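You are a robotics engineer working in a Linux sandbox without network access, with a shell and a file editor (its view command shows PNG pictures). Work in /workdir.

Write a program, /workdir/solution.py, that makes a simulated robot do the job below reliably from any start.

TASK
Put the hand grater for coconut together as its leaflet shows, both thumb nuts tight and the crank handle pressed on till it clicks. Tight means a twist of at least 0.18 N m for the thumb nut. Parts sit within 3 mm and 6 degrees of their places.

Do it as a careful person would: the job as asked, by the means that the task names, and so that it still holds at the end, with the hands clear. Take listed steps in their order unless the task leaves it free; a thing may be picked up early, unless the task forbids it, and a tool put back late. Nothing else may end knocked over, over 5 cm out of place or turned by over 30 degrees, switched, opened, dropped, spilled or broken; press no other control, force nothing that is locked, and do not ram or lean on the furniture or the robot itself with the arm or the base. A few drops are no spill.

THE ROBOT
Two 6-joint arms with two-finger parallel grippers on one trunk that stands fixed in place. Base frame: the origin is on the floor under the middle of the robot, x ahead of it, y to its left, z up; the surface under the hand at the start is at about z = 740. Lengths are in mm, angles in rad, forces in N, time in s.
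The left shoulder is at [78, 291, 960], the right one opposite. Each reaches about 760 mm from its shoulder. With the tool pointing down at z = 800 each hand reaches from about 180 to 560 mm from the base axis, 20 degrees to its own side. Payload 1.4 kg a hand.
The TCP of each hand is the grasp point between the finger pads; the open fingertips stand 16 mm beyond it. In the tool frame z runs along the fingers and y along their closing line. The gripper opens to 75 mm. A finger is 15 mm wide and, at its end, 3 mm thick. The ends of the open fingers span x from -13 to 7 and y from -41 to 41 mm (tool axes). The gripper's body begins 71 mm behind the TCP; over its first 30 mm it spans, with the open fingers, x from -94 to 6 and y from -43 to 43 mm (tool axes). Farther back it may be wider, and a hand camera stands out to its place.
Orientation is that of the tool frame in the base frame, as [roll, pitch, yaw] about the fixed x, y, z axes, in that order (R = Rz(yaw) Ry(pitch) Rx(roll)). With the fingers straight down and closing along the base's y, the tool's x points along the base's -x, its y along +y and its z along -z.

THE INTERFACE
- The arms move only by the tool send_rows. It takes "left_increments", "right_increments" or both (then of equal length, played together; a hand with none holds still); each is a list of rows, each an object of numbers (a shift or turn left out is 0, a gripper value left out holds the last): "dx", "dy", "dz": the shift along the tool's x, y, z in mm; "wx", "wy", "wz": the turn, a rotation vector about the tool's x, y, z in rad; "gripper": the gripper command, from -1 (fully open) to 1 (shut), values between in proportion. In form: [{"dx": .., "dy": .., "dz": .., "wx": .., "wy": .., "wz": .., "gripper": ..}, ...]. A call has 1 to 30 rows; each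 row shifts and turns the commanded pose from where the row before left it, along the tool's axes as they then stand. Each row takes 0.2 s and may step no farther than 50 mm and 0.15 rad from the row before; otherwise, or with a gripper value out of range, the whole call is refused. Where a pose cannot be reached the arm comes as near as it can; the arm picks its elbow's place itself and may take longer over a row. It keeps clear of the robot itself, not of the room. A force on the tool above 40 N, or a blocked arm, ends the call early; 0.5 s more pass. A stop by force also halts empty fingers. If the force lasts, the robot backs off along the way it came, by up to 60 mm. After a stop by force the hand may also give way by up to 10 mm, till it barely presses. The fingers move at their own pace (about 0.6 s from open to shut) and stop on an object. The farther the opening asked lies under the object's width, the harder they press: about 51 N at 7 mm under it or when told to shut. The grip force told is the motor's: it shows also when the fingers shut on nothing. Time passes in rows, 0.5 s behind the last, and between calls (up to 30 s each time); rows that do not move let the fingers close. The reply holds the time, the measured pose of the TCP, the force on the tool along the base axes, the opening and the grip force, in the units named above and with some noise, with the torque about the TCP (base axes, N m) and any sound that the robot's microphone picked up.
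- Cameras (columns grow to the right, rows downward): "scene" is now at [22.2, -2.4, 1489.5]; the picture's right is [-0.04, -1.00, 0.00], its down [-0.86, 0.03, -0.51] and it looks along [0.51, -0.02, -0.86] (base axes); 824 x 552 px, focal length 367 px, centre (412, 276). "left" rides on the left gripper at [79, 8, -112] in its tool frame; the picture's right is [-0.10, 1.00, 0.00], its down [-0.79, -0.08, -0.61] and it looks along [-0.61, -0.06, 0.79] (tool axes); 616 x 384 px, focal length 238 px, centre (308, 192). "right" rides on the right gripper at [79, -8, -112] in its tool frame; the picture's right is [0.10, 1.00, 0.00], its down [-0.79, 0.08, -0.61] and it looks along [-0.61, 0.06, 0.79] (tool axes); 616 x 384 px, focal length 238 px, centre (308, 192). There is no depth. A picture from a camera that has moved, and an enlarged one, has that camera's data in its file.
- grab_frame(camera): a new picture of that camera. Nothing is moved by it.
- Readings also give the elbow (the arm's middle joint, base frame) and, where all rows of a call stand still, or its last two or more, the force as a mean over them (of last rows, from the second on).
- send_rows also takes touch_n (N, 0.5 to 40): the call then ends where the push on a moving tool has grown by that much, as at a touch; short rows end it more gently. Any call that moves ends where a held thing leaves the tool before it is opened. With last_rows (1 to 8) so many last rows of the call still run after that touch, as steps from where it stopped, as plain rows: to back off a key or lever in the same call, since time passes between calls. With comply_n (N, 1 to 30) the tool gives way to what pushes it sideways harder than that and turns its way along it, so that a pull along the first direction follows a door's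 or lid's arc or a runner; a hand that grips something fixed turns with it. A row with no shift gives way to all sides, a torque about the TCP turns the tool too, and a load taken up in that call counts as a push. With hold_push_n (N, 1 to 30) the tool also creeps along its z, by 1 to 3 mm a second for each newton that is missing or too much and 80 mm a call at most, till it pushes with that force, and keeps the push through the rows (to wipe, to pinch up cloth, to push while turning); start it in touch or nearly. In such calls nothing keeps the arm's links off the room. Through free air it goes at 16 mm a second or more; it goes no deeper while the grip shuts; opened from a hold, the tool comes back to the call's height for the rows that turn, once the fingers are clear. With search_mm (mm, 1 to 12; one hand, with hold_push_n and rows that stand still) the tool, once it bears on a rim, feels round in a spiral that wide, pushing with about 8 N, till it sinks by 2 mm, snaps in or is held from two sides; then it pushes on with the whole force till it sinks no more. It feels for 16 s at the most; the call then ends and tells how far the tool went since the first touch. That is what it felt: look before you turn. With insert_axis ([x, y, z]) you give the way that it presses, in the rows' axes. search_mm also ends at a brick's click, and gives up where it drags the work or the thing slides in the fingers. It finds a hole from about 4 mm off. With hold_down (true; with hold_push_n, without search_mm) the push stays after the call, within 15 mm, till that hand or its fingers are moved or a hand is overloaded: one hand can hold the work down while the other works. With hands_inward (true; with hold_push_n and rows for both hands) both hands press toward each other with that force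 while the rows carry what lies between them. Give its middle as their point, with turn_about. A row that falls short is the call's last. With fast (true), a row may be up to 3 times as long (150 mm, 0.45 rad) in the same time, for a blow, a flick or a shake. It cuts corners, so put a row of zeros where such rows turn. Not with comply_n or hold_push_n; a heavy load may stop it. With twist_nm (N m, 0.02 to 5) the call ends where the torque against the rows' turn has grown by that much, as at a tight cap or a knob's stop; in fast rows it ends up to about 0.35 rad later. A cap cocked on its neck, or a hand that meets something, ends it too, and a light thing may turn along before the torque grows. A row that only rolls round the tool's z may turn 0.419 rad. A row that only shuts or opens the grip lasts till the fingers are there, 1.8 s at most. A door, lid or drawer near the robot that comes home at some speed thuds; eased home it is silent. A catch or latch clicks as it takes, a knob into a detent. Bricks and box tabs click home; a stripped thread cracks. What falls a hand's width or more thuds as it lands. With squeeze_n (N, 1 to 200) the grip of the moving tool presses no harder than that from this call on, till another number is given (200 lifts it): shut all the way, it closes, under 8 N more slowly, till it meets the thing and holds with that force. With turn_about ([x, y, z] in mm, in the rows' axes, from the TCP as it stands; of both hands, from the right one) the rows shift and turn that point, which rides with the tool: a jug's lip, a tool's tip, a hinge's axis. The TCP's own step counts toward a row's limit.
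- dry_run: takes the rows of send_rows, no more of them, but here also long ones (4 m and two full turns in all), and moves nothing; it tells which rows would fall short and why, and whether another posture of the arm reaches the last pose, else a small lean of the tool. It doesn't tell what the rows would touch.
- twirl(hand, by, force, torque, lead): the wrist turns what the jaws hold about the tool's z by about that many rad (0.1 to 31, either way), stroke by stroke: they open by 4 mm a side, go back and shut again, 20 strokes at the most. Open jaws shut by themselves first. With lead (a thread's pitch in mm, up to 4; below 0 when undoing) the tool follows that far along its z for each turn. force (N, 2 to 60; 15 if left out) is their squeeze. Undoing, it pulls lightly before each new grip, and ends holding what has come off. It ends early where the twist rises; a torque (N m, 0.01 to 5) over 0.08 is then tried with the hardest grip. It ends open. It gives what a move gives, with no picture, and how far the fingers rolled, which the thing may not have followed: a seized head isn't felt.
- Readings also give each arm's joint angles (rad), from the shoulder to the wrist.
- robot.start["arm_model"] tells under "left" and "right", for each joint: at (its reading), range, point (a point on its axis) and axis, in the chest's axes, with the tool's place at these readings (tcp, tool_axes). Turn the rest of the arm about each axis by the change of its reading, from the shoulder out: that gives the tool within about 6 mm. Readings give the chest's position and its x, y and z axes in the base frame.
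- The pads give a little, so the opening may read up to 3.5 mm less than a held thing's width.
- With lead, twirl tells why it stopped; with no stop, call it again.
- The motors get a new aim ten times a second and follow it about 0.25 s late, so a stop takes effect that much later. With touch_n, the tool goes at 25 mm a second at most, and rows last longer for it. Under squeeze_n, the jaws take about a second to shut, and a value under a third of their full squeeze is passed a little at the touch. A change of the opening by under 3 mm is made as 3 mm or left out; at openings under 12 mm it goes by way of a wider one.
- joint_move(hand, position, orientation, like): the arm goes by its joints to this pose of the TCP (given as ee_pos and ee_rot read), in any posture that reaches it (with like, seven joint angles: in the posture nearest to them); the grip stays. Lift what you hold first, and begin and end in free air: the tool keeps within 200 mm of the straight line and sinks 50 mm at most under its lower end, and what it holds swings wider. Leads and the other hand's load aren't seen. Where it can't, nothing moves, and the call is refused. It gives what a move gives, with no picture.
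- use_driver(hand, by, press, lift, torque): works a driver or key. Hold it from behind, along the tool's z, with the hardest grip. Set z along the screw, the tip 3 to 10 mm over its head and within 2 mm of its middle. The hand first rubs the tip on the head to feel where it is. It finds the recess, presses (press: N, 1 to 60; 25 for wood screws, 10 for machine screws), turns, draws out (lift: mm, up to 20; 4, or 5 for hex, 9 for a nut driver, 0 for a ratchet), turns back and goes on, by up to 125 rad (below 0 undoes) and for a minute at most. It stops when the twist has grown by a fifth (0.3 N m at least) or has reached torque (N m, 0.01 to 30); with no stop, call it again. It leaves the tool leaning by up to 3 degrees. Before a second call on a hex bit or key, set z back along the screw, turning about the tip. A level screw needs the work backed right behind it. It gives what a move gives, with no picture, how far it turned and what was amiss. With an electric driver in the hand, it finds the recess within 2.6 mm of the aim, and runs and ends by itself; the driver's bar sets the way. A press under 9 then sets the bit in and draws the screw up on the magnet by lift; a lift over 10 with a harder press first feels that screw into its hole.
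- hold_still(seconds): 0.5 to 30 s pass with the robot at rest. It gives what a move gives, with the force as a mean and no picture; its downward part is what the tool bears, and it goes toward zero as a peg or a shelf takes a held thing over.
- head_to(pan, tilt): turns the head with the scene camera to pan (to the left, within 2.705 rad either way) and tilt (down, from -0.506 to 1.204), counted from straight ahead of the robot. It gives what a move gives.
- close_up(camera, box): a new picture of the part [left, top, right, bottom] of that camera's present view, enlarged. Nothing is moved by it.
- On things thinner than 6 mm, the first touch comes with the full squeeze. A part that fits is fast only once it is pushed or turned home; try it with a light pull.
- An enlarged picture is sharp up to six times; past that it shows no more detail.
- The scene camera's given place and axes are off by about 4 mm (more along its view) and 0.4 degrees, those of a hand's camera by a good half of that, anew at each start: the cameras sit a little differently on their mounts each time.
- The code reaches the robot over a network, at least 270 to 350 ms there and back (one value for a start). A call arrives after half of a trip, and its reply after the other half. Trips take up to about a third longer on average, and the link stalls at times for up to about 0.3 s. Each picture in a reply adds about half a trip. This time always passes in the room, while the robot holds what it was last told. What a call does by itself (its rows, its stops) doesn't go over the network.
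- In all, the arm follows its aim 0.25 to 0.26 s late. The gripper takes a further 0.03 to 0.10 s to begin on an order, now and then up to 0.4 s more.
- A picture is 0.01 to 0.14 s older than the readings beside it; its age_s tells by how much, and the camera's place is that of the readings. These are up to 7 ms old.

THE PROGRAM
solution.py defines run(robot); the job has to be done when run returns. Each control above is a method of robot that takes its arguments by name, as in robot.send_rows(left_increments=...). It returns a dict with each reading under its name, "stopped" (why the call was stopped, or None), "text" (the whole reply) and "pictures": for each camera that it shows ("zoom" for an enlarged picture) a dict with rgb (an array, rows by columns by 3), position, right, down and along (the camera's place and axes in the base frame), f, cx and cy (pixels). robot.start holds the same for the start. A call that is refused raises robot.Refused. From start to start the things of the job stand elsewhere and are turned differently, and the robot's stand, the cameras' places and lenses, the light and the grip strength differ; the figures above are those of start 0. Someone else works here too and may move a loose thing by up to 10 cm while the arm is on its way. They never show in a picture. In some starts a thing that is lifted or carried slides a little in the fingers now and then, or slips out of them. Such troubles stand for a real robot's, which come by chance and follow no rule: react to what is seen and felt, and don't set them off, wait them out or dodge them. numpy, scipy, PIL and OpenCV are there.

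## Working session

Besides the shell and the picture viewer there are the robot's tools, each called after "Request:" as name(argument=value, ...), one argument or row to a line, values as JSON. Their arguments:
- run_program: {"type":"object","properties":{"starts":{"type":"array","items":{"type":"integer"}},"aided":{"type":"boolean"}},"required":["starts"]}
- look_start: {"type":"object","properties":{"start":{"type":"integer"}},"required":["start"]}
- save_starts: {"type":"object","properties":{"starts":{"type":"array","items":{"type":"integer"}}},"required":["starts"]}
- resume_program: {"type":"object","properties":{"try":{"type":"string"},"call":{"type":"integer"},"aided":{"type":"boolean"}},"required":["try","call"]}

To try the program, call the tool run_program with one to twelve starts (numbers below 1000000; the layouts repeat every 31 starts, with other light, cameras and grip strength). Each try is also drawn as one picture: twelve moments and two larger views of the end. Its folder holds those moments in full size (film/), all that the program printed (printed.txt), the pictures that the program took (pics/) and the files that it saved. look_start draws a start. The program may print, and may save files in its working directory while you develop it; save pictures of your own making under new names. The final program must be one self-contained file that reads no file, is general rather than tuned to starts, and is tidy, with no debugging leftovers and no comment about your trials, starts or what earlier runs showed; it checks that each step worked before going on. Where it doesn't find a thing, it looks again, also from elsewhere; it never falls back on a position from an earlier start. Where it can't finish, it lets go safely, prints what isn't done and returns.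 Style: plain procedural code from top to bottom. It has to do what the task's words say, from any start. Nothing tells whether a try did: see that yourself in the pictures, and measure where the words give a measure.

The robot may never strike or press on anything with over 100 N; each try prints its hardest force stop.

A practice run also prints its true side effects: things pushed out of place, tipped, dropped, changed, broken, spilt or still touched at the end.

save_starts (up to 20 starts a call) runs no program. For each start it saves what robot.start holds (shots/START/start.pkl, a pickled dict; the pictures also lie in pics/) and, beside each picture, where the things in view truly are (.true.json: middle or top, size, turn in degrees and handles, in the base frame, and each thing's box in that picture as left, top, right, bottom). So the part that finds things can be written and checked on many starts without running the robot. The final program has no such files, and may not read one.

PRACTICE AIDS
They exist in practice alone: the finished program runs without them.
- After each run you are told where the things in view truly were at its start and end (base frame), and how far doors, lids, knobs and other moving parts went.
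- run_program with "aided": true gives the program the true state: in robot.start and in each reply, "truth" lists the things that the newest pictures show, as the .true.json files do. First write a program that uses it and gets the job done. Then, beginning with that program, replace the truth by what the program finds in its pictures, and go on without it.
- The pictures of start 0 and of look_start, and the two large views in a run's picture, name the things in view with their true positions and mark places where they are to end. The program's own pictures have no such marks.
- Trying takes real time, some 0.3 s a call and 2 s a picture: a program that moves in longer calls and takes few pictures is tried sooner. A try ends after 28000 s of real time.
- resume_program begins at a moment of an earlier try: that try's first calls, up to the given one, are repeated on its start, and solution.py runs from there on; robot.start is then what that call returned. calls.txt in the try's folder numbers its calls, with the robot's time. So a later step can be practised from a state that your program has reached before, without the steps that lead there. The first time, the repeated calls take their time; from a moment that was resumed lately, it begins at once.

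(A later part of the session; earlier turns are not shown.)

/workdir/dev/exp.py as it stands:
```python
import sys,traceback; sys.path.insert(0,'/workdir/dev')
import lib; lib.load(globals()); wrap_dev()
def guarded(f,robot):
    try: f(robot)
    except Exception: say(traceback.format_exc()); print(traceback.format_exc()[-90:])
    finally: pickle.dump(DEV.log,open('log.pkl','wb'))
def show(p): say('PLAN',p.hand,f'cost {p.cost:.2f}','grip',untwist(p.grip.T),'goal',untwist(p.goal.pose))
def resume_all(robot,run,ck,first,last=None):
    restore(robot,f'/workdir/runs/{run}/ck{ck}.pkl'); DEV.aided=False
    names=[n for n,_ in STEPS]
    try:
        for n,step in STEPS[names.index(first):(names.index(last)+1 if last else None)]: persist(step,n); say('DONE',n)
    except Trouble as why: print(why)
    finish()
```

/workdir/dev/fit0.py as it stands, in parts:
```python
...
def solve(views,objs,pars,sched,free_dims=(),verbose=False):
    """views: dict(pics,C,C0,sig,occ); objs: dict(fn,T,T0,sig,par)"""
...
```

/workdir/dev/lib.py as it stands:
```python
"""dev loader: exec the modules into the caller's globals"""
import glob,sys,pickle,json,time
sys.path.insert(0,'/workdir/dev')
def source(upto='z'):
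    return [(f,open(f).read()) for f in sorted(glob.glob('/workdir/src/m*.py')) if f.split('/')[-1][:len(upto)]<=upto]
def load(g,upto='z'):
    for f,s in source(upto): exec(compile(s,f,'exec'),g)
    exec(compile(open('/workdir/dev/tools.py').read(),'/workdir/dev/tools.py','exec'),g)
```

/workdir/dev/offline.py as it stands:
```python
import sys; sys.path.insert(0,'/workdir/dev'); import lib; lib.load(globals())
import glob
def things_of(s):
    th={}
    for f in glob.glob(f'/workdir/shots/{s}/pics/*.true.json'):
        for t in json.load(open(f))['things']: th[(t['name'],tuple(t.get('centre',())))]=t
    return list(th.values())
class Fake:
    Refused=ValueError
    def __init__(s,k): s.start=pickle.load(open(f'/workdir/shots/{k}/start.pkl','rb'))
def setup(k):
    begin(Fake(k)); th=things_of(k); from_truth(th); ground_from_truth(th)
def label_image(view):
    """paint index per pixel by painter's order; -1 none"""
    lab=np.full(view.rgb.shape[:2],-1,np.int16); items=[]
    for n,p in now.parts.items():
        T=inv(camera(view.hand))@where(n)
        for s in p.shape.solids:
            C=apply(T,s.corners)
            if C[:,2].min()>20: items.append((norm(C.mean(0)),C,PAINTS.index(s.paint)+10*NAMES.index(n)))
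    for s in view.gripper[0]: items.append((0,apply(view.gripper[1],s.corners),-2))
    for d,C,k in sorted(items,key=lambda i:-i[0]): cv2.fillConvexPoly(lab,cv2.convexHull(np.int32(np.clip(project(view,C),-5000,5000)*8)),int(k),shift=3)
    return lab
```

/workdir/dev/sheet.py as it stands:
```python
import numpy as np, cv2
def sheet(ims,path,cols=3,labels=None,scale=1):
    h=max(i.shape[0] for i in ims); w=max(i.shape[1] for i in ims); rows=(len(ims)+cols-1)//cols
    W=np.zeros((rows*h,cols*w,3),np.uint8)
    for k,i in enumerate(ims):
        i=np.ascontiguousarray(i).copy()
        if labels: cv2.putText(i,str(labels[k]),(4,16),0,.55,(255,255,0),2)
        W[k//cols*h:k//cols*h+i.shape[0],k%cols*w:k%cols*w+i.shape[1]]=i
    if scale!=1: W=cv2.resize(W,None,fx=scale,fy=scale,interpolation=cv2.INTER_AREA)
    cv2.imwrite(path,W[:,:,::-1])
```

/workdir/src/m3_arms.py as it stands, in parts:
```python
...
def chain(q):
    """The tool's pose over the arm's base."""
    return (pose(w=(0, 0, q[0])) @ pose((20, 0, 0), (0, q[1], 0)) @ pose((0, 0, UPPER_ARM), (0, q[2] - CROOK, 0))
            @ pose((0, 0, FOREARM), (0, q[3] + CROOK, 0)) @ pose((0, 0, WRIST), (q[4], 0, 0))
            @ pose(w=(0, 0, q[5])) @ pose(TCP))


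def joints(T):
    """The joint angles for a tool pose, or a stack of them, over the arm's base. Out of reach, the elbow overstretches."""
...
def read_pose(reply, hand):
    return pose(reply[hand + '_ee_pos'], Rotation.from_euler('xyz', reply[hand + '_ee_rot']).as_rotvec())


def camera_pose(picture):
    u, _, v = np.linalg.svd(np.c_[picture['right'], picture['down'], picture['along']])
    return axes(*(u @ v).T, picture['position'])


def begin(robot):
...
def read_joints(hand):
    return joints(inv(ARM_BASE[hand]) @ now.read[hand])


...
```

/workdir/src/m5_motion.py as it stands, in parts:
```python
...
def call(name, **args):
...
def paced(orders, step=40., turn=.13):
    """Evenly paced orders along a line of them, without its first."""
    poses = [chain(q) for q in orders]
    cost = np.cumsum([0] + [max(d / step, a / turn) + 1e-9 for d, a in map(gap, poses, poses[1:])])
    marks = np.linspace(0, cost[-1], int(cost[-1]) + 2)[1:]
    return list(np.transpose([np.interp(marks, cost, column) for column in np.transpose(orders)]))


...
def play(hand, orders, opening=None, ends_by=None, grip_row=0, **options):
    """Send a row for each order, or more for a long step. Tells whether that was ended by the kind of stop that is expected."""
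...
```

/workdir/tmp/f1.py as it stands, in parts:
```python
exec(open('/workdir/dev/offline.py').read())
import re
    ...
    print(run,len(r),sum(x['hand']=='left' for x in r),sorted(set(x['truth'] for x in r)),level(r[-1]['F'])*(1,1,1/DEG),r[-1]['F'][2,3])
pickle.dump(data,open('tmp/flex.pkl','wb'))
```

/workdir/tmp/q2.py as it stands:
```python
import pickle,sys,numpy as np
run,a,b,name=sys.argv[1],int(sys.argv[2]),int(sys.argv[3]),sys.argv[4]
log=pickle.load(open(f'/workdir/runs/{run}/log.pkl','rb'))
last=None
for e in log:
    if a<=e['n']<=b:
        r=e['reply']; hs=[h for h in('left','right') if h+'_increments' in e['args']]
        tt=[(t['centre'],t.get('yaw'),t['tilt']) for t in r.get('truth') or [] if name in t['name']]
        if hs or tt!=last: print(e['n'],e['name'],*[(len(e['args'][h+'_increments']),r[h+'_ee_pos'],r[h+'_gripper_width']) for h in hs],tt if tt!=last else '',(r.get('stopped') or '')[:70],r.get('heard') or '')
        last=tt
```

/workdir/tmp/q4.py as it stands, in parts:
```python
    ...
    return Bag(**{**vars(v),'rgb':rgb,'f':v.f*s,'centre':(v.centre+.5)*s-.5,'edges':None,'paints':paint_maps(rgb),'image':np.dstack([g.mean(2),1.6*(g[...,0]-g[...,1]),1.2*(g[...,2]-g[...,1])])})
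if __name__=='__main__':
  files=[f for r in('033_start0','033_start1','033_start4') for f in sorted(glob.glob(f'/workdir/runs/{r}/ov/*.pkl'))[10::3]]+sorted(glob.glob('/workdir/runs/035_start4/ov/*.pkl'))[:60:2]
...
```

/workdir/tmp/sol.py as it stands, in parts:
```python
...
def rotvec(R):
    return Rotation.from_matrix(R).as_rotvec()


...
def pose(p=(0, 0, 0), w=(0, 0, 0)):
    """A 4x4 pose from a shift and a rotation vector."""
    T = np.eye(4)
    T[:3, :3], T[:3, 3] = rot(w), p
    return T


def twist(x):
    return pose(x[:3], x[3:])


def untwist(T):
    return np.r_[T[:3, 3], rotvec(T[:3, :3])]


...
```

```bash
cd /workdir; cat > tmp/f2.py <<'E'
exec(open('/workdir/dev/offline.py').read())
data=pickle.load(open('tmp/flex.pkl','rb'))
# thin out near-duplicate postures
keep=[]
for d in data:
    if not any(k['run']==d['run'] and k['hand']==d['hand'] and norm(k['q']-d['q'])<.12 for k in keep): keep.append(d)
data=keep; print(len(data))
def heights(q):
    A=pose(w=(0,0,q[0]))@pose((20,0,0),(0,q[1],0))@pose((0,0,UPPER_ARM),(0,q[2]-CROOK,0)); B=A@pose((0,0,FOREARM),(0,q[3]+CROOK,0)); C=B@pose((0,0,WRIST),(q[4],0,0))@pose(w=(0,0,q[5]))
    return np.array([A[2,3]/UPPER_ARM,(B[2,3]-A[2,3])/FOREARM,B[2,2],C[2,2],C[2,0]])
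def dh(q): return np.array([(heights(q+e)-heights(q))/1e-6 for e in np.eye(6)*1e-6])   # joint, basis
terms=[(1,0),(1,1),(1,2),(1,3),(2,1),(2,2),(2,3),(3,2),(3,3),(3,4),(4,3),(4,4),(5,4)]
groups=sorted({(d['run'],d['hand']) for d in data}); runs=sorted({d['run'] for d in data})
for d in data:
    t=d['truth']; yaw=t[2]*DEG; est=np.arctan2(d['F'][1,0],d['F'][0,0])
    if np.cos(yaw-est)<0: yaw+=np.pi
    d['Ft']=pose((t[0],t[1],740),(0,0,yaw)); d['dh']=dh(d['q'])
mounts={g:[d for d in data if (d['run'],d['hand'])==g][-1]['mount'] for g in groups}
def fit(terms,base_mm,base_deg,sign=False,own=0):
    nt=len(terms)+(6 if sign else 0); G=len(groups); N=nt+G*(18+nt)+3*len(runs)
    sig=np.r_[[.2]*nt,np.tile(np.r_[[3*DEG]*6,[base_mm]*3,[base_deg*DEG]*3,[1]*3,[.2*DEG]*3,[own+1e-7]*nt],G),np.tile([.4,.4,.4*DEG],len(runs))]
    def idx(d):
        g=groups.index((d['run'],d['hand'])); r=runs.index(d['run'])
        return np.r_[np.arange(nt),nt+g*(18+nt)+np.arange(18+nt),nt+G*(18+nt)+3*r+np.arange(3)]
    def res(p,d):
        a=p[:nt]+p[nt+18:2*nt+18]; k=p[nt:nt+18]; f=p[-3:]; fl=np.zeros(6)
        for (j,b),c in zip(terms,a): fl[j]-=c*d['dh'][j,b]
        if sign:
            tau=-d['dh']@np.array([1,.7,.15,.15,.03]); fl+=a[len(terms):]*np.tanh(tau/.01)
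        C=ARM_BASE[d['hand']]@twist(k[6:12])@chain(d['q']+k[:6]+fl)@mounts[(d['run'],d['hand'])]@twist(k[12:18])
        M=inv(mounts[(d['run'],d['hand'])])
        return untwist(inv(C@M)@d['Ft']@pose((f[0],f[1],0),(0,0,f[2]))@d['CF']@M)/np.r_[[2]*3,[.4*DEG]*3]
    x=np.zeros(N)
    for it in range(3):
        A=np.diag(1/sig**2); b=-x/sig**2; R=[]
        for d in data:
            i=idx(d); r=res(x[i],d); R.append(r)
            if it==2: continue
            J=np.array([(res(x[i]+e,d)-r)/1e-6 for e in np.eye(len(i))*1e-6]).T
            A[np.ix_(i,i)]+=J.T@J; b[i]-=J.T@r
        if it<2: x+=np.linalg.solve(A,b)
    R=np.array(R)*np.r_[[2]*3,[.4]*3]
    print('rms',np.sqrt((R**2).mean(0)),'max',np.abs(R).max(0)); print('  coef deg',dict(zip(terms+list(range(6)),np.round(x[:nt]/DEG,2).tolist())))
    return x,R,nt
if __name__=='__main__':
  for a in ([[],25,1],[terms,25,1],[terms,.1,.01],[terms,4,.3]):
    x,R,nt=fit(*a)
    if a[1]==25:
        for g,gg in enumerate(groups): print('   ',gg,x[nt+g*(18+nt):][:12]/np.r_[[DEG]*6,1,1,1,[DEG]*3])
E
time python tmp/f2.py
```

```text
273
rms [0.78 0.71 0.92 0.22 0.15 0.25] max [4.25 2.66 2.76 1.83 0.55 2.54]
  coef deg {}
    ('037_start0', 'left') [-0.15  0.34 -0.01  3.61  0.51  0.43 15.5   1.84 -4.13  0.87 -0.9  -0.02]
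    ('037_start0', 'right') [-0.97  0.7  -0.36  0.32 -1.3   1.98 -3.12  1.    2.14 -0.33 -0.33 -0.11]
    ('037_start1', 'left') [  0.4   -0.05  -0.51  -2.7    2.64   1.47 -13.27   4.98   0.31   0.35   0.13   0.04]
    ('037_start1', 'right') [-0.02  0.31  0.45 -0.54 -0.74  0.71  0.74 -2.88  1.68 -0.41 -0.41 -0.  ]
    ('037_start12', 'left') [ 0.2   1.68 -0.61  5.85  0.64 -1.87 18.65  0.88  2.03 -0.08 -0.82  0.02]
    ('037_start12', 'right') [  0.31  -1.23  -0.84  -1.22   1.07   0.12 -11.09   1.04  -8.11  -0.09  -0.18   0.03]
    ('037_start3', 'left') [-0.47  0.98 -1.48 -1.01 -0.01 -1.86 -5.78  7.68  5.46  0.45  0.12 -0.05]
    ('037_start3', 'right') [-0.92  0.54 -0.27  2.07 -3.34  2.93  4.91 -3.99 -1.74 -0.41 -0.33 -0.1 ]
    ('037_start5', 'left') [-0.12  0.87 -0.37  3.03 -0.    0.96 11.39  1.38 -0.91  0.38 -0.47 -0.01]
    ('037_start5', 'right') [-0.88  0.85 -0.03 -0.99 -1.93 -1.29 -7.4   0.55  0.71 -0.05 -0.66 -0.1 ]
    ('037_start6', 'left') [-0.34  0.7  -0.31 -0.97  0.12  1.73 -3.27  3.1   1.65  0.23 -0.32 -0.04]
    ('037_start6', 'right') [-1.04  1.09 -1.18 -0.19 -3.01 -4.01 -8.76  0.15  3.48 -0.55 -0.1  -0.12]
    ('037_start8', 'left') [-0.5   0.64 -0.18  1.32 -1.82 -1.34  4.71  0.25 -0.98  0.35 -0.51 -0.06]
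    ('037_start8', 'right') [-0.22  0.47 -1.06  0.13  0.22  2.27 -5.9  -0.12 -4.71  0.09 -0.32 -0.02]
    ('037_start9', 'left') [ 0.21  0.19  0.36  0.92 -0.68 -0.63  0.82 -3.39  0.41  0.25 -0.32  0.02]
    ('037_start9', 'right') [-0.15 -0.07  0.01  1.35 -1.7  -3.04  6.39 -2.14 -1.37 -0.63  0.   -0.02]
rms [0.75 0.67 0.77 0.21 0.15 0.25] max [4.6  2.7  3.   1.79 0.49 2.48]
  coef deg {(1, 0): 0.27, (1, 1): 0.5, (1, 2): 0.02, (1, 3): 0.23, (2, 1): 0.12, (2, 2): 0.32, (2, 3): -0.06, (3, 2): -0.14, (3, 3): -0.17, (3, 4): -0.03, (4, 3): 0.28, (4, 4): -0.0, (5, 4): 0.15}
    ('037_start0', 'left') [-0.19 -0.48 -0.06  3.78  0.54  0.37 16.26  1.89 -4.91  0.84 -1.07 -0.02]
    ('037_start0', 'right') [-0.95 -0.11 -0.23  0.32 -1.31  1.98 -2.43  1.16  1.84 -0.25 -0.47 -0.11]
    ('037_start1', 'left') [  0.37  -0.86  -0.38  -2.7    2.6    1.44 -12.49   4.78  -0.23   0.28   0.01   0.04]
    ('037_start1', 'right') [-0.   -0.63  0.5  -0.42 -0.7   0.7   1.51 -2.49  1.03 -0.31 -0.47 -0.  ]
    ('037_start12', 'left') [ 0.16  0.52 -0.39  5.95  0.59 -1.9  20.02  1.66  1.27 -0.15 -0.81  0.02]
    ('037_start12', 'right') [  0.31  -1.54  -1.06  -1.36   1.06   0.12 -12.12   0.57  -7.06  -0.07  -0.21   0.03]
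    ('037_start3', 'left') [-0.55  0.14 -1.16 -1.06 -0.33 -1.91 -4.64  7.11  4.88  0.13  0.03 -0.06]
    ('037_start3', 'right') [-0.9  -0.4   0.09  1.93 -3.3   2.93  5.97 -3.78 -1.71 -0.34 -0.47 -0.1 ]
    ('037_start5', 'left') [-0.13 -0.03 -0.09  2.95 -0.04  0.96 12.33  0.8  -1.02  0.29 -0.55 -0.02]
    ('037_start5', 'right') [-0.9  -0.04  0.6  -1.34 -2.05 -1.29 -6.03  1.1   1.69 -0.05 -0.89 -0.1 ]
    ('037_start6', 'left') [-0.42 -0.22 -0.13 -0.92 -0.01  1.68 -2.18  3.08  0.58  0.09 -0.41 -0.05]
    ('037_start6', 'right') [-0.97 -0.2  -0.35 -0.35 -2.82 -3.97 -5.98  1.59  2.53 -0.32 -0.25 -0.11]
    ('037_start8', 'left') [-0.52 -0.25  0.13  1.22 -1.87 -1.34  5.7  -0.3  -1.05  0.23 -0.62 -0.06]
    ('037_start8', 'right') [-0.26 -0.58 -0.24 -0.3   0.1   2.26 -4.35  0.69 -3.84  0.1  -0.54 -0.03]
    ('037_start9', 'left') [ 0.22 -0.43  0.08  0.94 -0.67 -0.63  0.49 -3.    1.04  0.3  -0.37  0.02]
    ('037_start9', 'right') [-0.14 -0.76  0.01  1.36 -1.67 -3.04  6.78 -1.96 -1.54 -0.55 -0.12 -0.02]
rms [1.59 1.68 1.43 0.26 0.2  0.28] max [7.33 9.01 7.12 1.84 0.74 2.69]
  coef deg {(1, 0): -0.25, (1, 1): 0.79, (1, 2): -0.44, (1, 3): 0.93, (2, 1): -1.08, (2, 2): 2.55, (2, 3): -2.52, (3, 2): -1.33, (3, 3): 1.29, (3, 4): -0.05, (4, 3): 0.13, (4, 4): -0.05, (5, 4): 0.25}
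rms [0.79 0.7  0.78 0.22 0.16 0.26] max [4.5  2.47 2.93 1.83 0.54 2.56]
  coef deg {(1, 0): 0.21, (1, 1): 0.25, (1, 2): -0.08, (1, 3): 0.36, (2, 1): 0.18, (2, 2): 0.66, (2, 3): -0.43, (3, 2): -0.29, (3, 3): 0.01, (3, 4): -0.05, (4, 3): 0.21, (4, 4): -0.03, (5, 4): 0.18}
real	0m14.301s
user	0m14.394s
sys	0m0.047s
```

```bash
cd /workdir; cat >> tmp/q7.py <<'E'
    if f.quality>.62: pickle.dump(dict(run=run,n=int(n),hand=v0.hand,q=qr,CF=inv(T),F=F,mount=v0.mount,held=None),open(f'/workdir/tmp/extra_{run}_{n}.pkl','wb'))
E
python tmp/q7.py 037_start12 378,418,398,408,428 | cut -c1-330;  python tmp/q7.py 037_start3 441 | cut -c1-330
cat > tmp/f3.py <<'E'
__name__='x'
exec(open('/workdir/tmp/f2.py').read())
x,R,nt=fit([],25,1)
for f in sorted(glob.glob('tmp/extra_*.pkl')):
    d=pickle.load(open(f,'rb')); g=groups.index((d['run'],d['hand'])); r=runs.index(d['run']); k=x[g*18:][:18]; fr=x[len(groups)*18+3*r:][:3]
    Ft=[e for e in data if e['run']==d['run']][0]['Ft']
    M=mounts[(d['run'],d['hand'])]
    P=ARM_BASE[d['hand']]@twist(k[6:12])@chain(d['q']+k[:6])@M@twist(k[12:18])@inv(M); T=Ft@pose((fr[0],fr[1],0),(0,0,fr[2]))@d['CF']@inv(M)
    print(d['run'],d['n'],'true-pred base',T[:3,3]-P[:3,3],rotvec(T[:3,:3]@P[:3,:3].T)/DEG,'joint',(joints(inv(ARM_BASE[d['hand']]@twist(k[6:12]))@T)-d['q']-k[:6])/DEG)
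E
python tmp/f3.py
```

```text
378 q 0.7057067768514559 est-read [  1.85  10.36 -30.29  13.61   0.75   0.87] true-read [1.84 1.7  1.2  3.22 0.8  2.18] read [-11.19  62.81  33.9   67.98 -60.11 -79.46] tool err [17.08 15.38  8.09 -1.13  0.29  3.28]
418 q 0.6547325289611187 est-read [ 1.86  5.31 -9.74  6.69  0.69  2.08] true-read [ 3.22 -1.58  6.32 -2.16  5.44  6.26] read [-13.29  63.    38.02  66.51 -70.34 -83.3 ] tool err [19.79 18.06 10.52 -0.47  4.69  3.93]
398 q 0.4297336459106078 est-read [  1.82   9.48 -31.15  12.42   0.7    0.73] true-read [  1.5   11.43 -39.67  16.88   7.96  -0.6 ] read [-11.01  62.68  31.89  70.37 -59.95 -80.18] tool err [37.51  7.76 -1.61 -2.06  7.76  4.15]
408 q 0.45609629913691346 est-read [  1.81   8.68 -31.39  11.55   0.74   0.7 ] true-read [  1.31  10.92 -39.1   17.08   7.41  -0.95] read [-10.96  63.44  30.22  70.97 -60.1  -80.38] tool err [39.22 11.81 -1.4  -2.77  7.28  5.07]
428 q 0.575070424191469 est-read [  1.89   6.05 -11.25   7.48   0.66   2.07] true-read [ 3.51  2.22 -0.65  4.81  6.67  3.5 ] read [-13.32  64.18  36.03  68.01 -70.42 -83.72] tool err [25.35 20.64 12.18 -2.15  6.21  4.56]
441 q 0.6787321527819085 est-read [-2.45 -0.35  0.97  1.47 -3.09  2.76] true-read [-2.62 -2.85  9.75 -2.06 -2.94  4.36] read [ -3.95  64.93  30.75  62.66 -55.27 -71.5 ] tool err [19.   12.87  6.05 -1.14  0.69  4.02]
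273
rms [0.78 0.71 0.92 0.22 0.15 0.25] max [4.25 2.66 2.76 1.83 0.55 2.54]
  coef deg {}
037_start12 378 true-pred base [-15.95   0.82 -17.55] [ 0.39  3.65 -0.63] joint [-0.23 -3.22  9.76 -3.47  0.42  0.7 ]
037_start12 418 true-pred base [-15.92   5.24 -22.55] [-3.76  5.08 -1.25] joint [ 1.11 -5.17 12.34 -7.34  5.04  4.7 ]
037_start3 441 true-pred base [-11.75  -0.02 -18.58] [ 0.36  4.04 -0.96] joint [-0.03 -2.    7.54 -2.81  0.28  1.59]
```

```bash
cd /workdir; ls runs/037_start12/pics | grep -E "^(37[0-9]|38[0-9]|41[6-9])" ; ls runs/037_start12/pics | wc -l; ls runs/037_start12/pics | tail -5; sed -n 375,382p runs/037_start12/calls.txt | cut -c1-200; python - <<'E'
import pickle
log=pickle.load(open('/workdir/runs/037_start12/log.pkl','rb'))
for e in log:
    if e['n'] in (377,378): print(e['n'],e['name'],e['reply']['text'][:1500]); 
E
```

```text
378_zoom.json
378_zoom.png
387_zoom.json
387_zoom.png
416_left.json
416_left.png
418_left.json
418_left.png
370
476_zoom.png
478_zoom.json
478_zoom.png
480_zoom.json
480_zoom.png
375 741.9 s send_rows
376 743.5 s send_rows
377 749.8 s send_rows
378 750.1 s close_up
379 752.1 s send_rows
380 753.3 s send_rows
381 754.5 s send_rows
382 761.4 s send_rows
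377 send_rows time: 749.8
left_ee_pos: [622.2, 314.0, 922.1]
left_ee_rot: [-2.923, 1.056, -1.667]
left_ft_force: [-3.7, 1.4, -0.5]
left_torque: [-0.03, -0.01, -0.02]
left_gripper_width: 41.4
left_grasp_force: 0.0
left_joint angles: [0.195, 1.094, 0.0, 0.593, 1.185, 2.62, 1.386]
left_elbow: [309.9, 251.0, 1081.0]
right_ee_pos: [191.1, -463.0, 1015.3]
right_ee_rot: [3.114, 0.019, 2.22]
right_ft_force: [1.2, 0.1, 0.6]
right_torque: [-0.03, 0.0, -0.01]
right_gripper_width: 0.0
right_grasp_force: 45.3
right_joint angles: [-0.916, -0.082, 0.0, 1.761, 1.443, 1.543, 0.005]
right_elbow: [59.1, -299.0, 1222.9]
left joints allow a turn about the tool's z of: [0.175, -0.524]
chest position: [0.1, 0.0, 960.0]
chest axes: [[1.0, 0.0, 0.0], [0.0, 1.0, 0.0], [0.0, 0.0, 1.0]]
378 close_up 1.46 times; it has an f, cx and cy of its own
```

```bash
cd /workdir; cat > tmp/q8.py <<'E'
exec(open('/workdir/dev/offline.py').read())
run=sys.argv[1]
S=pickle.load(open('shots/%s/start.pkl'%run.split('start')[1],'rb'))
log=pickle.load(open(f'runs/{run}/log.pkl','rb'))
res=[]
for f in sorted(glob.glob(f'runs/{run}/ov/*.pkl')):
    n=int(f[-8:-4]); d=pickle.load(open(f,'rb')); hand=d['hand']
    M=inv(read_pose(S,hand))@camera_pose(S['pictures'][hand])
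    res.append((n,d))
js=sorted(glob.glob(f'runs/{run}/pics/*.json'))
print(json.load(open(js[-1])))
d=dict(res)
for n in map(int,sys.argv[2].split(',')):
    for j in js:
        if 'true' in j or abs(int(j.split('/')[-1][:3])-n)>1: continue
        p=json.load(open(j)); 
        if 'scene' in j: continue
        hand=d[n]['hand']; M=inv(read_pose(S,hand))@camera_pose(S['pictures'][hand])
        print(n,j[-14:],untwist(inv(d[n]['read'])@camera_pose(p)@inv(M))/np.r_[1,1,1,DEG,DEG,DEG])
E
python tmp/q8.py 037_start12 373,378,388,418
```

```text
{'position': [574.3, 187.8, 876.4], 'right': [-0.954, 0.299, 0.0195], 'down': [-0.0775, -0.3091, 0.9479], 'along': [0.2895, 0.9028, 0.318], 'f': 322.9, 'cx': 199.0, 'cy': 259.9, 'age_s': 0.037}
378 /378_zoom.json [-64.61 148.74 105.63  12.3   26.76  16.54]
388 /387_zoom.json [-59.08 149.02 107.39  12.28  26.71  17.99]
418 /418_left.json [-10.31  -3.39  39.78  68.67  29.2   62.18]
```

```bash
cd /workdir; cat > tmp/q8.py <<'E'
exec(open('/workdir/dev/offline.py').read())
run=sys.argv[1]
S=pickle.load(open('shots/%s/start.pkl'%run.split('start')[1],'rb'))
js=[j for j in sorted(glob.glob(f'runs/{run}/pics/*.json')) if 'true' not in j and 'scene' not in j]
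P={j:json.load(open(j)) for j in js}
for f in sorted(glob.glob(f'runs/{run}/ov/*.pkl')):
    n=int(f[-8:-4]); d=pickle.load(open(f,'rb')); hand=d['hand']
    M=inv(read_pose(S,hand))@camera_pose(S['pictures'][hand])
    c=[j for j in js if np.array_equal(cv2.imread(j[:-4]+'png')[...,::-1],d['rgb'])] if n in map(int,sys.argv[2].split(',')) else []
    for j in c: print(n,j[-14:],untwist(inv(d['read'])@camera_pose(P[j])@inv(M))/np.r_[1,1,1,DEG,DEG,DEG],P[j]['age_s'])
E
python tmp/q8.py 037_start12 365,373,378,388,418; python tmp/q8.py 037_start3 354,441,454
```

```text
365 /414_left.json [ 0.33  0.12 -0.32  0.02  0.05 -0.01] 0.027
373 /422_left.json [-0.06  0.53 -0.26 -0.02 -0.    0.01] 0.02
378 /427_zoom.json [ 3.34  4.19  0.86 -0.56  0.14  1.01] 0.026
388 /438_zoom.json [-2.96  2.21 -1.42 -0.19 -0.41  0.34] 0.022
418 /470_zoom.json [ 0.72  2.42 -0.32 -0.22 -0.01  0.67] 0.025
354 /401_zoom.json [ 0.25  0.07 -1.06  0.    0.04  0.09] 0.025
441 /495_zoom.json [ 1.04  3.48  0.46 -0.49 -0.03  0.65] 0.03
454 /509_zoom.json [-1.34  0.77 -0.52  0.07 -0.13  0.02] 0.03
```

```bash
cd /workdir; cat > tmp/f3.py <<'E'
__name__='x'
exec(open('/workdir/tmp/f2.py').read())
x,R,nt=fit([],25,1)
alld=pickle.load(open('tmp/flex.pkl','rb'))+[pickle.load(open(f,'rb')) for f in sorted(glob.glob('tmp/extra_*.pkl'))]
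for d in sorted(alld,key=lambda d:d['q'][2]):
    if d['q'][2]>47*DEG: break
    g=groups.index((d['run'],d['hand'])); r=runs.index(d['run']); k=x[g*18:][:18]; fr=x[len(groups)*18+3*r:][:3]
    Ft=[e for e in data if e['run']==d['run']][0]['Ft']
    M=mounts[(d['run'],d['hand'])]
    P=ARM_BASE[d['hand']]@twist(k[6:12])@chain(d['q']+k[:6])@M@twist(k[12:18])@inv(M); T=Ft@pose((fr[0],fr[1],0),(0,0,fr[2]))@d['CF']@inv(M)
    print(d['run'][4:],d['hand'][0],d['n'],np.round(d['q']/DEG),'err',np.round(T[:3,3]-P[:3,3],1),np.round(rotvec(T[:3,:3]@P[:3,:3].T)/DEG,1),'nominal true-read',np.round((joints(inv(ARM_BASE[d['hand']])@T)-d['q'])/DEG,1))
E
python tmp/f3.py | cut -c1-170 | head -50; python - <<'E'
import pickle
S=pickle.load(open('/workdir/shots/12/start.pkl','rb'))
for j in S['arm_model']['left']['joints'] if 'joints' in S['arm_model']['left'] else [S['arm_model']['left']]: print(j)
E
```

```text
273
rms [0.78 0.71 0.92 0.22 0.15 0.25] max [4.25 2.66 2.76 1.83 0.55 2.54]
  coef deg {}
start9 l 267 [-47.  58.  28.  86. -29. -79.] err [-1.1 -0.7 -0.2] [-0.  -0.  -0.1] nominal true-read [-0.2  3.  -5.3  3.8 -1.1 -1. ]
start3 r 441 [ -4.  65.  31.  63. -55. -72.] err [-11.7  -0.  -18.6] [ 0.4  4.  -1. ] nominal true-read [-1.4  1.8  0.5  3.1 -2.8  3.7]
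start1 r 387 [28. 58. 31. 61. -3. -6.] err [-0.1  1.3 -0.1] [-0.3  0.3  0. ] nominal true-read [-0.   1.5 -2.8  1.7 -0.3  0.3]
start1 r 488 [ 18.  64.  32.  65. -47. -66.] err [ 0.3 -0.  -0.3] [-0.3 -0.1 -0.4] nominal true-read [-0.2 -0.3  0.6 -0.4  0.1  0.7]
start3 l 408 [-49.  70.  33.  42. -65. -50.] err [ 0.8  0.5 -0.6] [ 0.1 -0.   0.1] nominal true-read [-0.4 -3.9  8.1 -5.5 -0.2 -1.5]
start12 l 378 [-11.  63.  34.  68. -60. -79.] err [-16.    0.8 -17.6] [ 0.4  3.7 -0.6] nominal true-read [  0.5  12.2 -24.3  16.3   1.   -0.2]
start1 r 482 [ 18.  63.  34.  62. -47. -64.] err [-0.1  0.6 -0.1] [-0.2 -0.1 -0.5] nominal true-read [-0.1 -0.5  1.1 -0.7  0.   0.9]
start0 r 426 [  8.  63.  35.  65. -57. -73.] err [ 0.9 -0.9  0.7] [-0.1 -0.  -0.6] nominal true-read [-1.  -2.4  4.4 -2.6 -0.7  3.1]
start1 r 446 [ 18.  62.  35.  62. -47. -64.] err [ 0.6  0.1 -0.1] [-0.1 -0.1 -0.5] nominal true-read [-0.2 -0.3  0.6 -0.4 -0.1  0.7]
start1 r 470 [ 18.  63.  35.  62. -47. -64.] err [0.2 0.5 0. ] [-0.2 -0.1 -0.5] nominal true-read [-0.2 -0.4  0.8 -0.5 -0.   0.8]
start3 l 372 [-49.  68.  35.  40. -64. -48.] err [ 2.4  0.3 -0.6] [-0.1 -0.3  0. ] nominal true-read [-0.3 -3.7  7.8 -6.2 -0.2 -1.1]
start1 r 410 [ 18.  62.  36.  62. -46. -63.] err [ 0.3 -0.1 -0.7] [-0.1  0.1 -0.5] nominal true-read [-0.2 -0.1  0.3 -0.1 -0.1  0.8]
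start3 l 356 [-49.  68.  36.  40. -64. -48.] err [-0.3 -0.4 -0.3] [-0.1 -0.   0. ] nominal true-read [-0.5 -3.6  7.3 -5.  -0.2 -1.7]
start1 r 398 [ 19.  62.  36.  62. -47. -63.] err [ 0.5 -0.  -0.3] [-0.1  0.1 -0.5] nominal true-read [-0.2 -0.1  0.3 -0.2 -0.1  0.7]
start1 r 422 [ 18.  62.  36.  62. -47. -63.] err [ 0.4  0.3 -0.3] [-0.1  0.  -0.5] nominal true-read [-0.2 -0.2  0.4 -0.3 -0.1  0.8]
start1 r 434 [ 18.  62.  36.  62. -47. -64.] err [ 0.5 -0.1 -0.2] [-0.2 -0.  -0.4] nominal true-read [-0.2 -0.   0.1  0.  -0.1  0.6]
start1 r 458 [ 18.  62.  36.  62. -47. -64.] err [ 0.3 -0.2 -0. ] [-0.2 -0.1 -0.6] nominal true-read [-0.2 -0.6  1.1 -0.7 -0.   0.8]
start1 r 396 [ 16.  59.  36.  65. -47. -66.] err [ 1.3 -1.7  0.1] [-0.   0.1 -0.4] nominal true-read [-0.5  0.4 -0.8  0.6 -0.3  0.4]
start8 l 250 [-33.  54.  36.  81. -27. -76.] err [ 0.6 -1.5  1.1] [-0.1 -0.2  0.1] nominal true-read [-0.5  2.9 -4.9  3.3 -2.4 -1.3]
start3 l 388 [-49.  68.  37.  39. -64. -48.] err [ 0.5  0.8 -0.4] [ 0.1 -0.1  0.1] nominal true-read [-0.4 -3.6  7.4 -5.2 -0.2 -1.5]
start0 r 464 [ 10.  64.  37.  60. -57. -70.] err [0.4 1.1 0.4] [-0.2 -0.  -0.5] nominal true-read [-0.7 -2.2  4.1 -2.5 -0.5  3.2]
start3 l 380 [-49.  68.  37.  39. -64. -48.] err [ 1.1  0.8 -1. ] [ 0.1 -0.1 -0. ] nominal true-read [-0.4 -3.5  7.4 -5.6 -0.1 -1.2]
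start3 l 364 [-49.  68.  38.  38. -64. -48.] err [ 0.7  0.7 -0.6] [ 0.  -0.   0.1] nominal true-read [-0.4 -3.4  6.9 -4.9 -0.1 -1.5]
start3 l 396 [-49.  68.  38.  38. -64. -48.] err [ 0.6  0.3 -1.1] [ 0.1 -0.   0.2] nominal true-read [-0.5 -3.   6.2 -4.3 -0.3 -1.8]
start3 l 404 [-49.  68.  38.  38. -64. -48.] err [ 0.7  0.6 -0.7] [ 0.1 -0.1  0.2] nominal true-read [-0.4 -3.2  6.5 -4.6 -0.3 -1.7]
start12 l 418 [-13.  63.  38.  67. -70. -83.] err [-15.9   5.2 -22.6] [-3.8  5.1 -1.2] nominal true-read [ 1.8  3.3 -3.4  5.   5.7  4. ]
start0 r 440 [ 10.  63.  39.  58. -57. -69.] err [ 0.6  0.3 -0. ] [-0.2  0.1 -0.5] nominal true-read [-0.8 -1.7  3.3 -1.9 -0.6  3. ]
start3 r 283 [44. 73. 39. 30. 38. 33.] err [ 0.7  0.2 -1.1] [-0.2 -0.1  0.3] nominal true-read [-1.7  1.3 -0.8  1.2 -3.4  1.4]
start0 r 476 [ 11.  62.  40.  57. -57. -69.] err [0.3 1.2 0.2] [-0.2  0.  -0.5] nominal true-read [-0.7 -1.9  3.6 -2.2 -0.4  3.1]
start0 r 428 [ 11.  62.  40.  58. -57. -69.] err [0.6 0.9 0.2] [-0.1  0.1 -0.6] nominal true-read [-0.8 -2.   3.8 -2.6 -0.6  3.4]
start9 l 269 [-45.  54.  41.  76. -29. -78.] err [ 0.4 -0.1  0.6] [-0.1 -0.1  0.2] nominal true-read [-0.1  1.9 -3.1  2.8 -1.1 -1.1]
start9 l 275 [-46.  55.  41.  77. -29. -78.] err [0.9 0.1 0. ] [ 0.  -0.1  0.3] nominal true-read [-0.   2.  -3.3  2.9 -1.1 -1.2]
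start0 r 488 [ 11.  62.  41.  56. -57. -69.] err [ 0.8  1.1 -0.1] [-0.2  0.  -0.5] nominal true-read [-0.7 -1.7  3.2 -2.1 -0.4  3.2]
start9 l 315 [-45.  55.  41.  77. -29. -79.] err [ 0.6 -0.2  1. ] [-0.1  0.   0.1] nominal true-read [-0.   2.  -3.4  3.  -1.  -1.1]
start9 l 287 [-45.  55.  41.  77. -28. -78.] err [0.5 0.  0.8] [ 0.  -0.1  0.2] nominal true-read [-0.1  1.8 -3.   2.8 -1.2 -1.2]
start9 l 281 [-45.  55.  42.  76. -28. -78.] err [ 0.1 -0.8  0.8] [-0.  -0.1  0.1] nominal true-read [-0.2  1.9 -3.1  2.8 -1.2 -1.2]
start9 l 293 [-45.  55.  42.  76. -28. -78.] err [ 1.3 -0.9  2.7] [-0.3 -0.3  0.1] nominal true-read [-0.1  1.9 -3.6  2.9 -1.1 -1.1]
start3 l 354 [-53.  64.  42.  43. -66. -54.] err [ 0.2 -0.  -0.2] [ 0.   0.1 -0. ] nominal true-read [-0.5 -2.8  5.5 -3.8 -0.1 -1.7]
start8 l 264 [-32.  54.  42.  75. -27. -74.] err [0.3 0.2 0.2] [ 0.1 -0.1  0.2] nominal true-read [-0.4  2.3 -3.5  2.8 -2.5 -1.3]
start1 r 389 [28. 55. 42. 53. -3. -7.] err [0.4 0.4 0. ] [-0.2  0.2 -0.1] nominal true-read [-0.2  0.6 -0.9  0.7 -0.3  0.3]
start9 l 305 [-45.  54.  42.  76. -28. -78.] err [ 1.1 -0.3  2.3] [-0.1 -0.1  0.2] nominal true-read [-0.   1.9 -3.5  3.1 -1.1 -1.1]
start8 l 258 [-32.  54.  42.  75. -27. -74.] err [ 0.7  1.1 -0.4] [ 0.1 -0.   0.3] nominal true-read [-0.3  2.4 -3.5  2.8 -2.5 -1.3]
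start5 l 213 [-35.  56.  42.  61.   8.  63.] err [-0.1 -0.5 -1.6] [0.2 0.2 0.1] nominal true-read [ 0.5  5.4 -8.7  6.9 -0.4  1.7]
start8 l 181 [-27.  58.  42.  54.  22.  63.] err [ 0.1 -1.4 -1.4] [ 0.1  0.1 -0. ] nominal true-read [-0.5  2.9 -4.5  3.2 -2.4 -1.1]
start0 r 500 [ 11.  62.  43.  55. -57. -68.] err [ 0.6  1.6 -0.2] [-0.3  0.1 -0.3] nominal true-read [-0.7 -1.2  2.2 -1.2 -0.4  2.8]
start8 l 270 [-32.  54.  43.  74. -27. -74.] err [0.6 1.  1. ] [ 0.  -0.1  0.3] nominal true-read [-0.2  2.2 -3.5  2.8 -2.5 -1.3]
start8 l 276 [-32.  54.  43.  74. -27. -74.] err [ 0.2 -0.2  0.4] [-0.  -0.   0.1] nominal true-read [-0.4  2.3 -3.5  2.8 -2.4 -1.2]
{'at': [-1.03428, 0.03595, 0.0, 1.77203, 1.33483, 1.5804, -1.03358], 'range': [[-2.58309, 3.01942], [-1.53589, 2.05949], [0.0, 0.0], [0.03491, 3.05433], [-1.53589, 1.53589], [0.03491, 3.10669], [-2.05949, 2.05949]], 'point': [[60.0, 300.0, -40.9], [70.2, 317.2, 0.0], [70.2, 317.2, 0.0], [75.1, 325.3, 263.8], [204.0, 542.1, 264.6], [224.2, 576.0, 190.6], [203.7, 542.2, 155.3]], 'axis': [[0.0, 0.0, -1.0], [-0.8595, 0.5112, 0.0], [0.0, 0.0, 0.0], [-0.8595, 0.5112, 0.0], [-0.8595, 0.5112, 0.0], [0.5112, 0.8595, -0.0012], [0.0089, -0.0039, 1.0]], 'slides': [False, False, False, False, False, False, False], 'tcp': [158.5, 542.7, 24.7], 'tool_axes': [[-1.0, -0.0007, 0.0089], [-0.0006, 1.0, 0.0039], [-0.0089, 0.0039, -1.0]]}
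```

```bash
cd /workdir; python tmp/q2.py 037_start12 376 381 "grater frame" | cut -c1-200; cat > solution.py <<'E'
exec(open('/workdir/dev/exp.py').read())
def exp(robot):
    begin(robot); DEV.aided=False
    hand='left'; q=np.array([-11.19,61.8,33.9,67.98,-60.11,-79.46])*DEG
    up=q-np.array([0,25,-10,0,0,0])*DEG
    play(hand,paced([now.order[hand],up]))
    def watch(tag):
        for i in range(5):
            call('hold_still',seconds=.5); say(tag,read_joints(hand)/DEG,now.reply['left_ft_force'])
        for i in range(2):
            p=call('grab_frame',camera='left')['pictures']['left']; cv2.imwrite(f'{tag}{i}.png',p['rgb'][...,::-1])
    watch('up')
    play(hand,paced([up,q],20.)); watch('down')
    p=call('close_up',camera='scene',box=[40,170,340,370])['pictures']['zoom']; cv2.imwrite('scene.png',p['rgb'][...,::-1])
def run(robot): guarded(exp,robot)
E
```

```text
376 send_rows (4, [618.9, 353.7, 937.8], 35.5) [([573.0, 410.0, 812.0], -90.0, 0)]  
377 send_rows (25, [622.2, 314.0, 922.1], 41.4)   
379 send_rows (1, [622.4, 313.2, 925.3], 41.4)   
380 send_rows (1, [621.4, 313.6, 920.3], 55.5)   
381 send_rows (1, [620.0, 317.1, 920.9], 55.5)   
```

Request:
run_program(
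  starts=[12],
  aided=true,
)

```text
start 12: the program ran to its end; ended at 24 s after 17 calls; force stops 0; side effects: none; picture: runs/038_start12/film.png
truly, at the start (base frame, mm): grater frame middle [573.0, 410.0, 812.0], turned -90.0 degrees; catch pan middle [399.0, 627.0, 758.0], turned -90.0 degrees; bearing block middle [356.0, 414.0, 762.0], turned -144.0 degrees; bearing block middle [337.0, 301.0, 762.0], turned -93.0 degrees; pinned roller middle [429.0, 447.0, 763.0], turned 180.0 degrees; feed hopper middle [575.0, 621.0, 765.0], turned -92.0 degrees; wooden pusher middle [504.0, 143.0, 781.0], turned -153.0 degrees; crank handle middle [393.0, 217.0, 753.0], turned -8.0 degrees; thumb nut middle [631.0, 238.0, 754.0], turned -72.0 degrees; thumb nut middle [474.0, 259.0, 754.0], turned -92.0 degrees; brown carton front bottom flap middle [389.0, -250.0, 742.0], turned to 0.0 degrees (shut 90.0, open 0.0); brown carton left bottom flap middle [393.0, -215.0, 749.0], turned to 0.0 degrees (shut 90.0, open 0.0); brown carton back bottom flap middle [389.0, -420.0, 752.0], turned to 0.0 degrees (shut 90.0, open 0.0); brown carton left wall middle [483.0, -215.0, 749.0], turned to 2.0 degrees (shut 90.0, open 0.0); brown carton back wall middle [483.0, -420.0, 752.0], turned to 178.0 degrees (shut 90.0, open 0.0); brown carton front top flap middle [577.0, -250.0, 742.0], turned to 0.0 degrees (shut 90.0, open 0.0)
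truly, at the end (base frame, mm): grater frame middle [573.0, 410.0, 812.0], turned -90.0 degrees; catch pan middle [399.0, 627.0, 758.0], turned -90.0 degrees; bearing block middle [356.0, 414.0, 762.0], turned -144.0 degrees; bearing block middle [337.0, 301.0, 762.0], turned -93.0 degrees; pinned roller middle [429.0, 447.0, 763.0], turned 180.0 degrees; feed hopper middle [575.0, 621.0, 765.0], turned -92.0 degrees; wooden pusher middle [504.0, 143.0, 781.0], turned -153.0 degrees; crank handle middle [393.0, 217.0, 753.0], turned -8.0 degrees; thumb nut middle [631.0, 238.0, 754.0], turned -72.0 degrees; thumb nut middle [474.0, 259.0, 754.0], turned -92.0 degrees; brown carton front bottom flap middle [389.0, -250.0, 742.0], turned to 0.0 degrees (shut 90.0, open 0.0); brown carton left bottom flap middle [393.0, -215.0, 749.0], turned to 0.0 degrees (shut 90.0, open 0.0); brown carton back bottom flap middle [389.0, -420.0, 752.0], turned to 0.0 degrees (shut 90.0, open 0.0); brown carton left wall middle [483.0, -215.0, 749.0], turned to 2.0 degrees (shut 90.0, open 0.0); brown carton back wall middle [483.0, -420.0, 752.0], turned to 178.0 degrees (shut 90.0, open 0.0); grater leaflet middle [798.0, 369.0, 873.0], turned -91.0 degrees
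truly, parts that move: brown carton front bottom flap turns from 90 (shut) to 0 (open) degrees: 0 at the start, 0 to 0 on the way, 0 at the end; brown carton left bottom flap turns from 90 (shut) to 0 (open) degrees: 0 at the start, 0 to 0 on the way, 0 at the end; brown carton back bottom flap turns from 90 (shut) to 0 (open) degrees: 0 at the start, 0 to 0 on the way, 0 at the end; brown carton left wall turns from 90 (shut) to 0 (open) degrees: 2 at the start, 2 to 2 on the way, 2 at the end; brown carton back wall turns from 90 (shut) to 0 (open) degrees: 178 at the start, 178 to 178 on the way, 178 at the end; brown carton front top flap turns from 90 (shut) to 0 (open) degrees: 0 at the start, 0 to 0 on the way, 0 at the end
```

```bash
cd /workdir; cut -c1-150 runs/038_start12/dbg.txt | grep -v hold_still; python -c "
import sys;sys.path.insert(0,'dev')
from sheet import sheet
import cv2
sheet([cv2.imread('runs/038_start12/'+f)[...,::-1] for f in ('down0.png','down1.png','scene.png')],'tmp/a.png',2)"
```

```text
[1|5] send_rows {'left_increments': 22} pos [ 576.5  324.2 1099.9] F [-3.7  1.6 -1.8] M [-0.05  0.01 -0.01] w 75.0 g 0.1  left joints allow a turn abo
[2|6] up [-11.05  36.32  44.45  68.16 -59.82 -79.5 ] [-1.2, 0.2, -0.9]
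[3|8] up [-11.05  36.32  44.45  68.16 -59.82 -79.5 ] [-1.3, 1.2, -0.6]
[4|9] up [-11.07  36.46  44.15  68.34 -59.84 -79.54] [-0.5, 0.2, -0.7]
[5|10] up [-11.07  36.19  44.67  67.86 -59.81 -79.34] [-1.4, 1.3, -1.1]
[6|12] up [-11.07  36.23  44.61  67.88 -59.81 -79.33] [-1.3, 0.4, -0.8]
[9|16] send_rows {'left_increments': 9} pos [619.3 314.7 925.2] F [ 1.9 -0.5 -0.7] M [ 0.03  0.03 -0.02] w 75.0 g 0.0  left joints allow a turn about 
[10|17] down [-11.11  62.    34.38  68.03 -59.98 -79.55] [1.2, 0.3, 0.0]
[11|18] down [-11.11  62.    34.38  68.03 -59.98 -79.55] [1.1, 0.3, 0.7]
[12|20] down [-11.11  62.01  34.34  68.06 -59.98 -79.55] [0.5, -0.8, 0.1]
[13|21] down [-11.11  62.01  34.34  68.06 -59.98 -79.55] [1.5, -0.7, 0.4]
[14|23] down [-11.12  62.03  34.29  68.1  -59.98 -79.57] [1.0, 0.9, -0.2]
```

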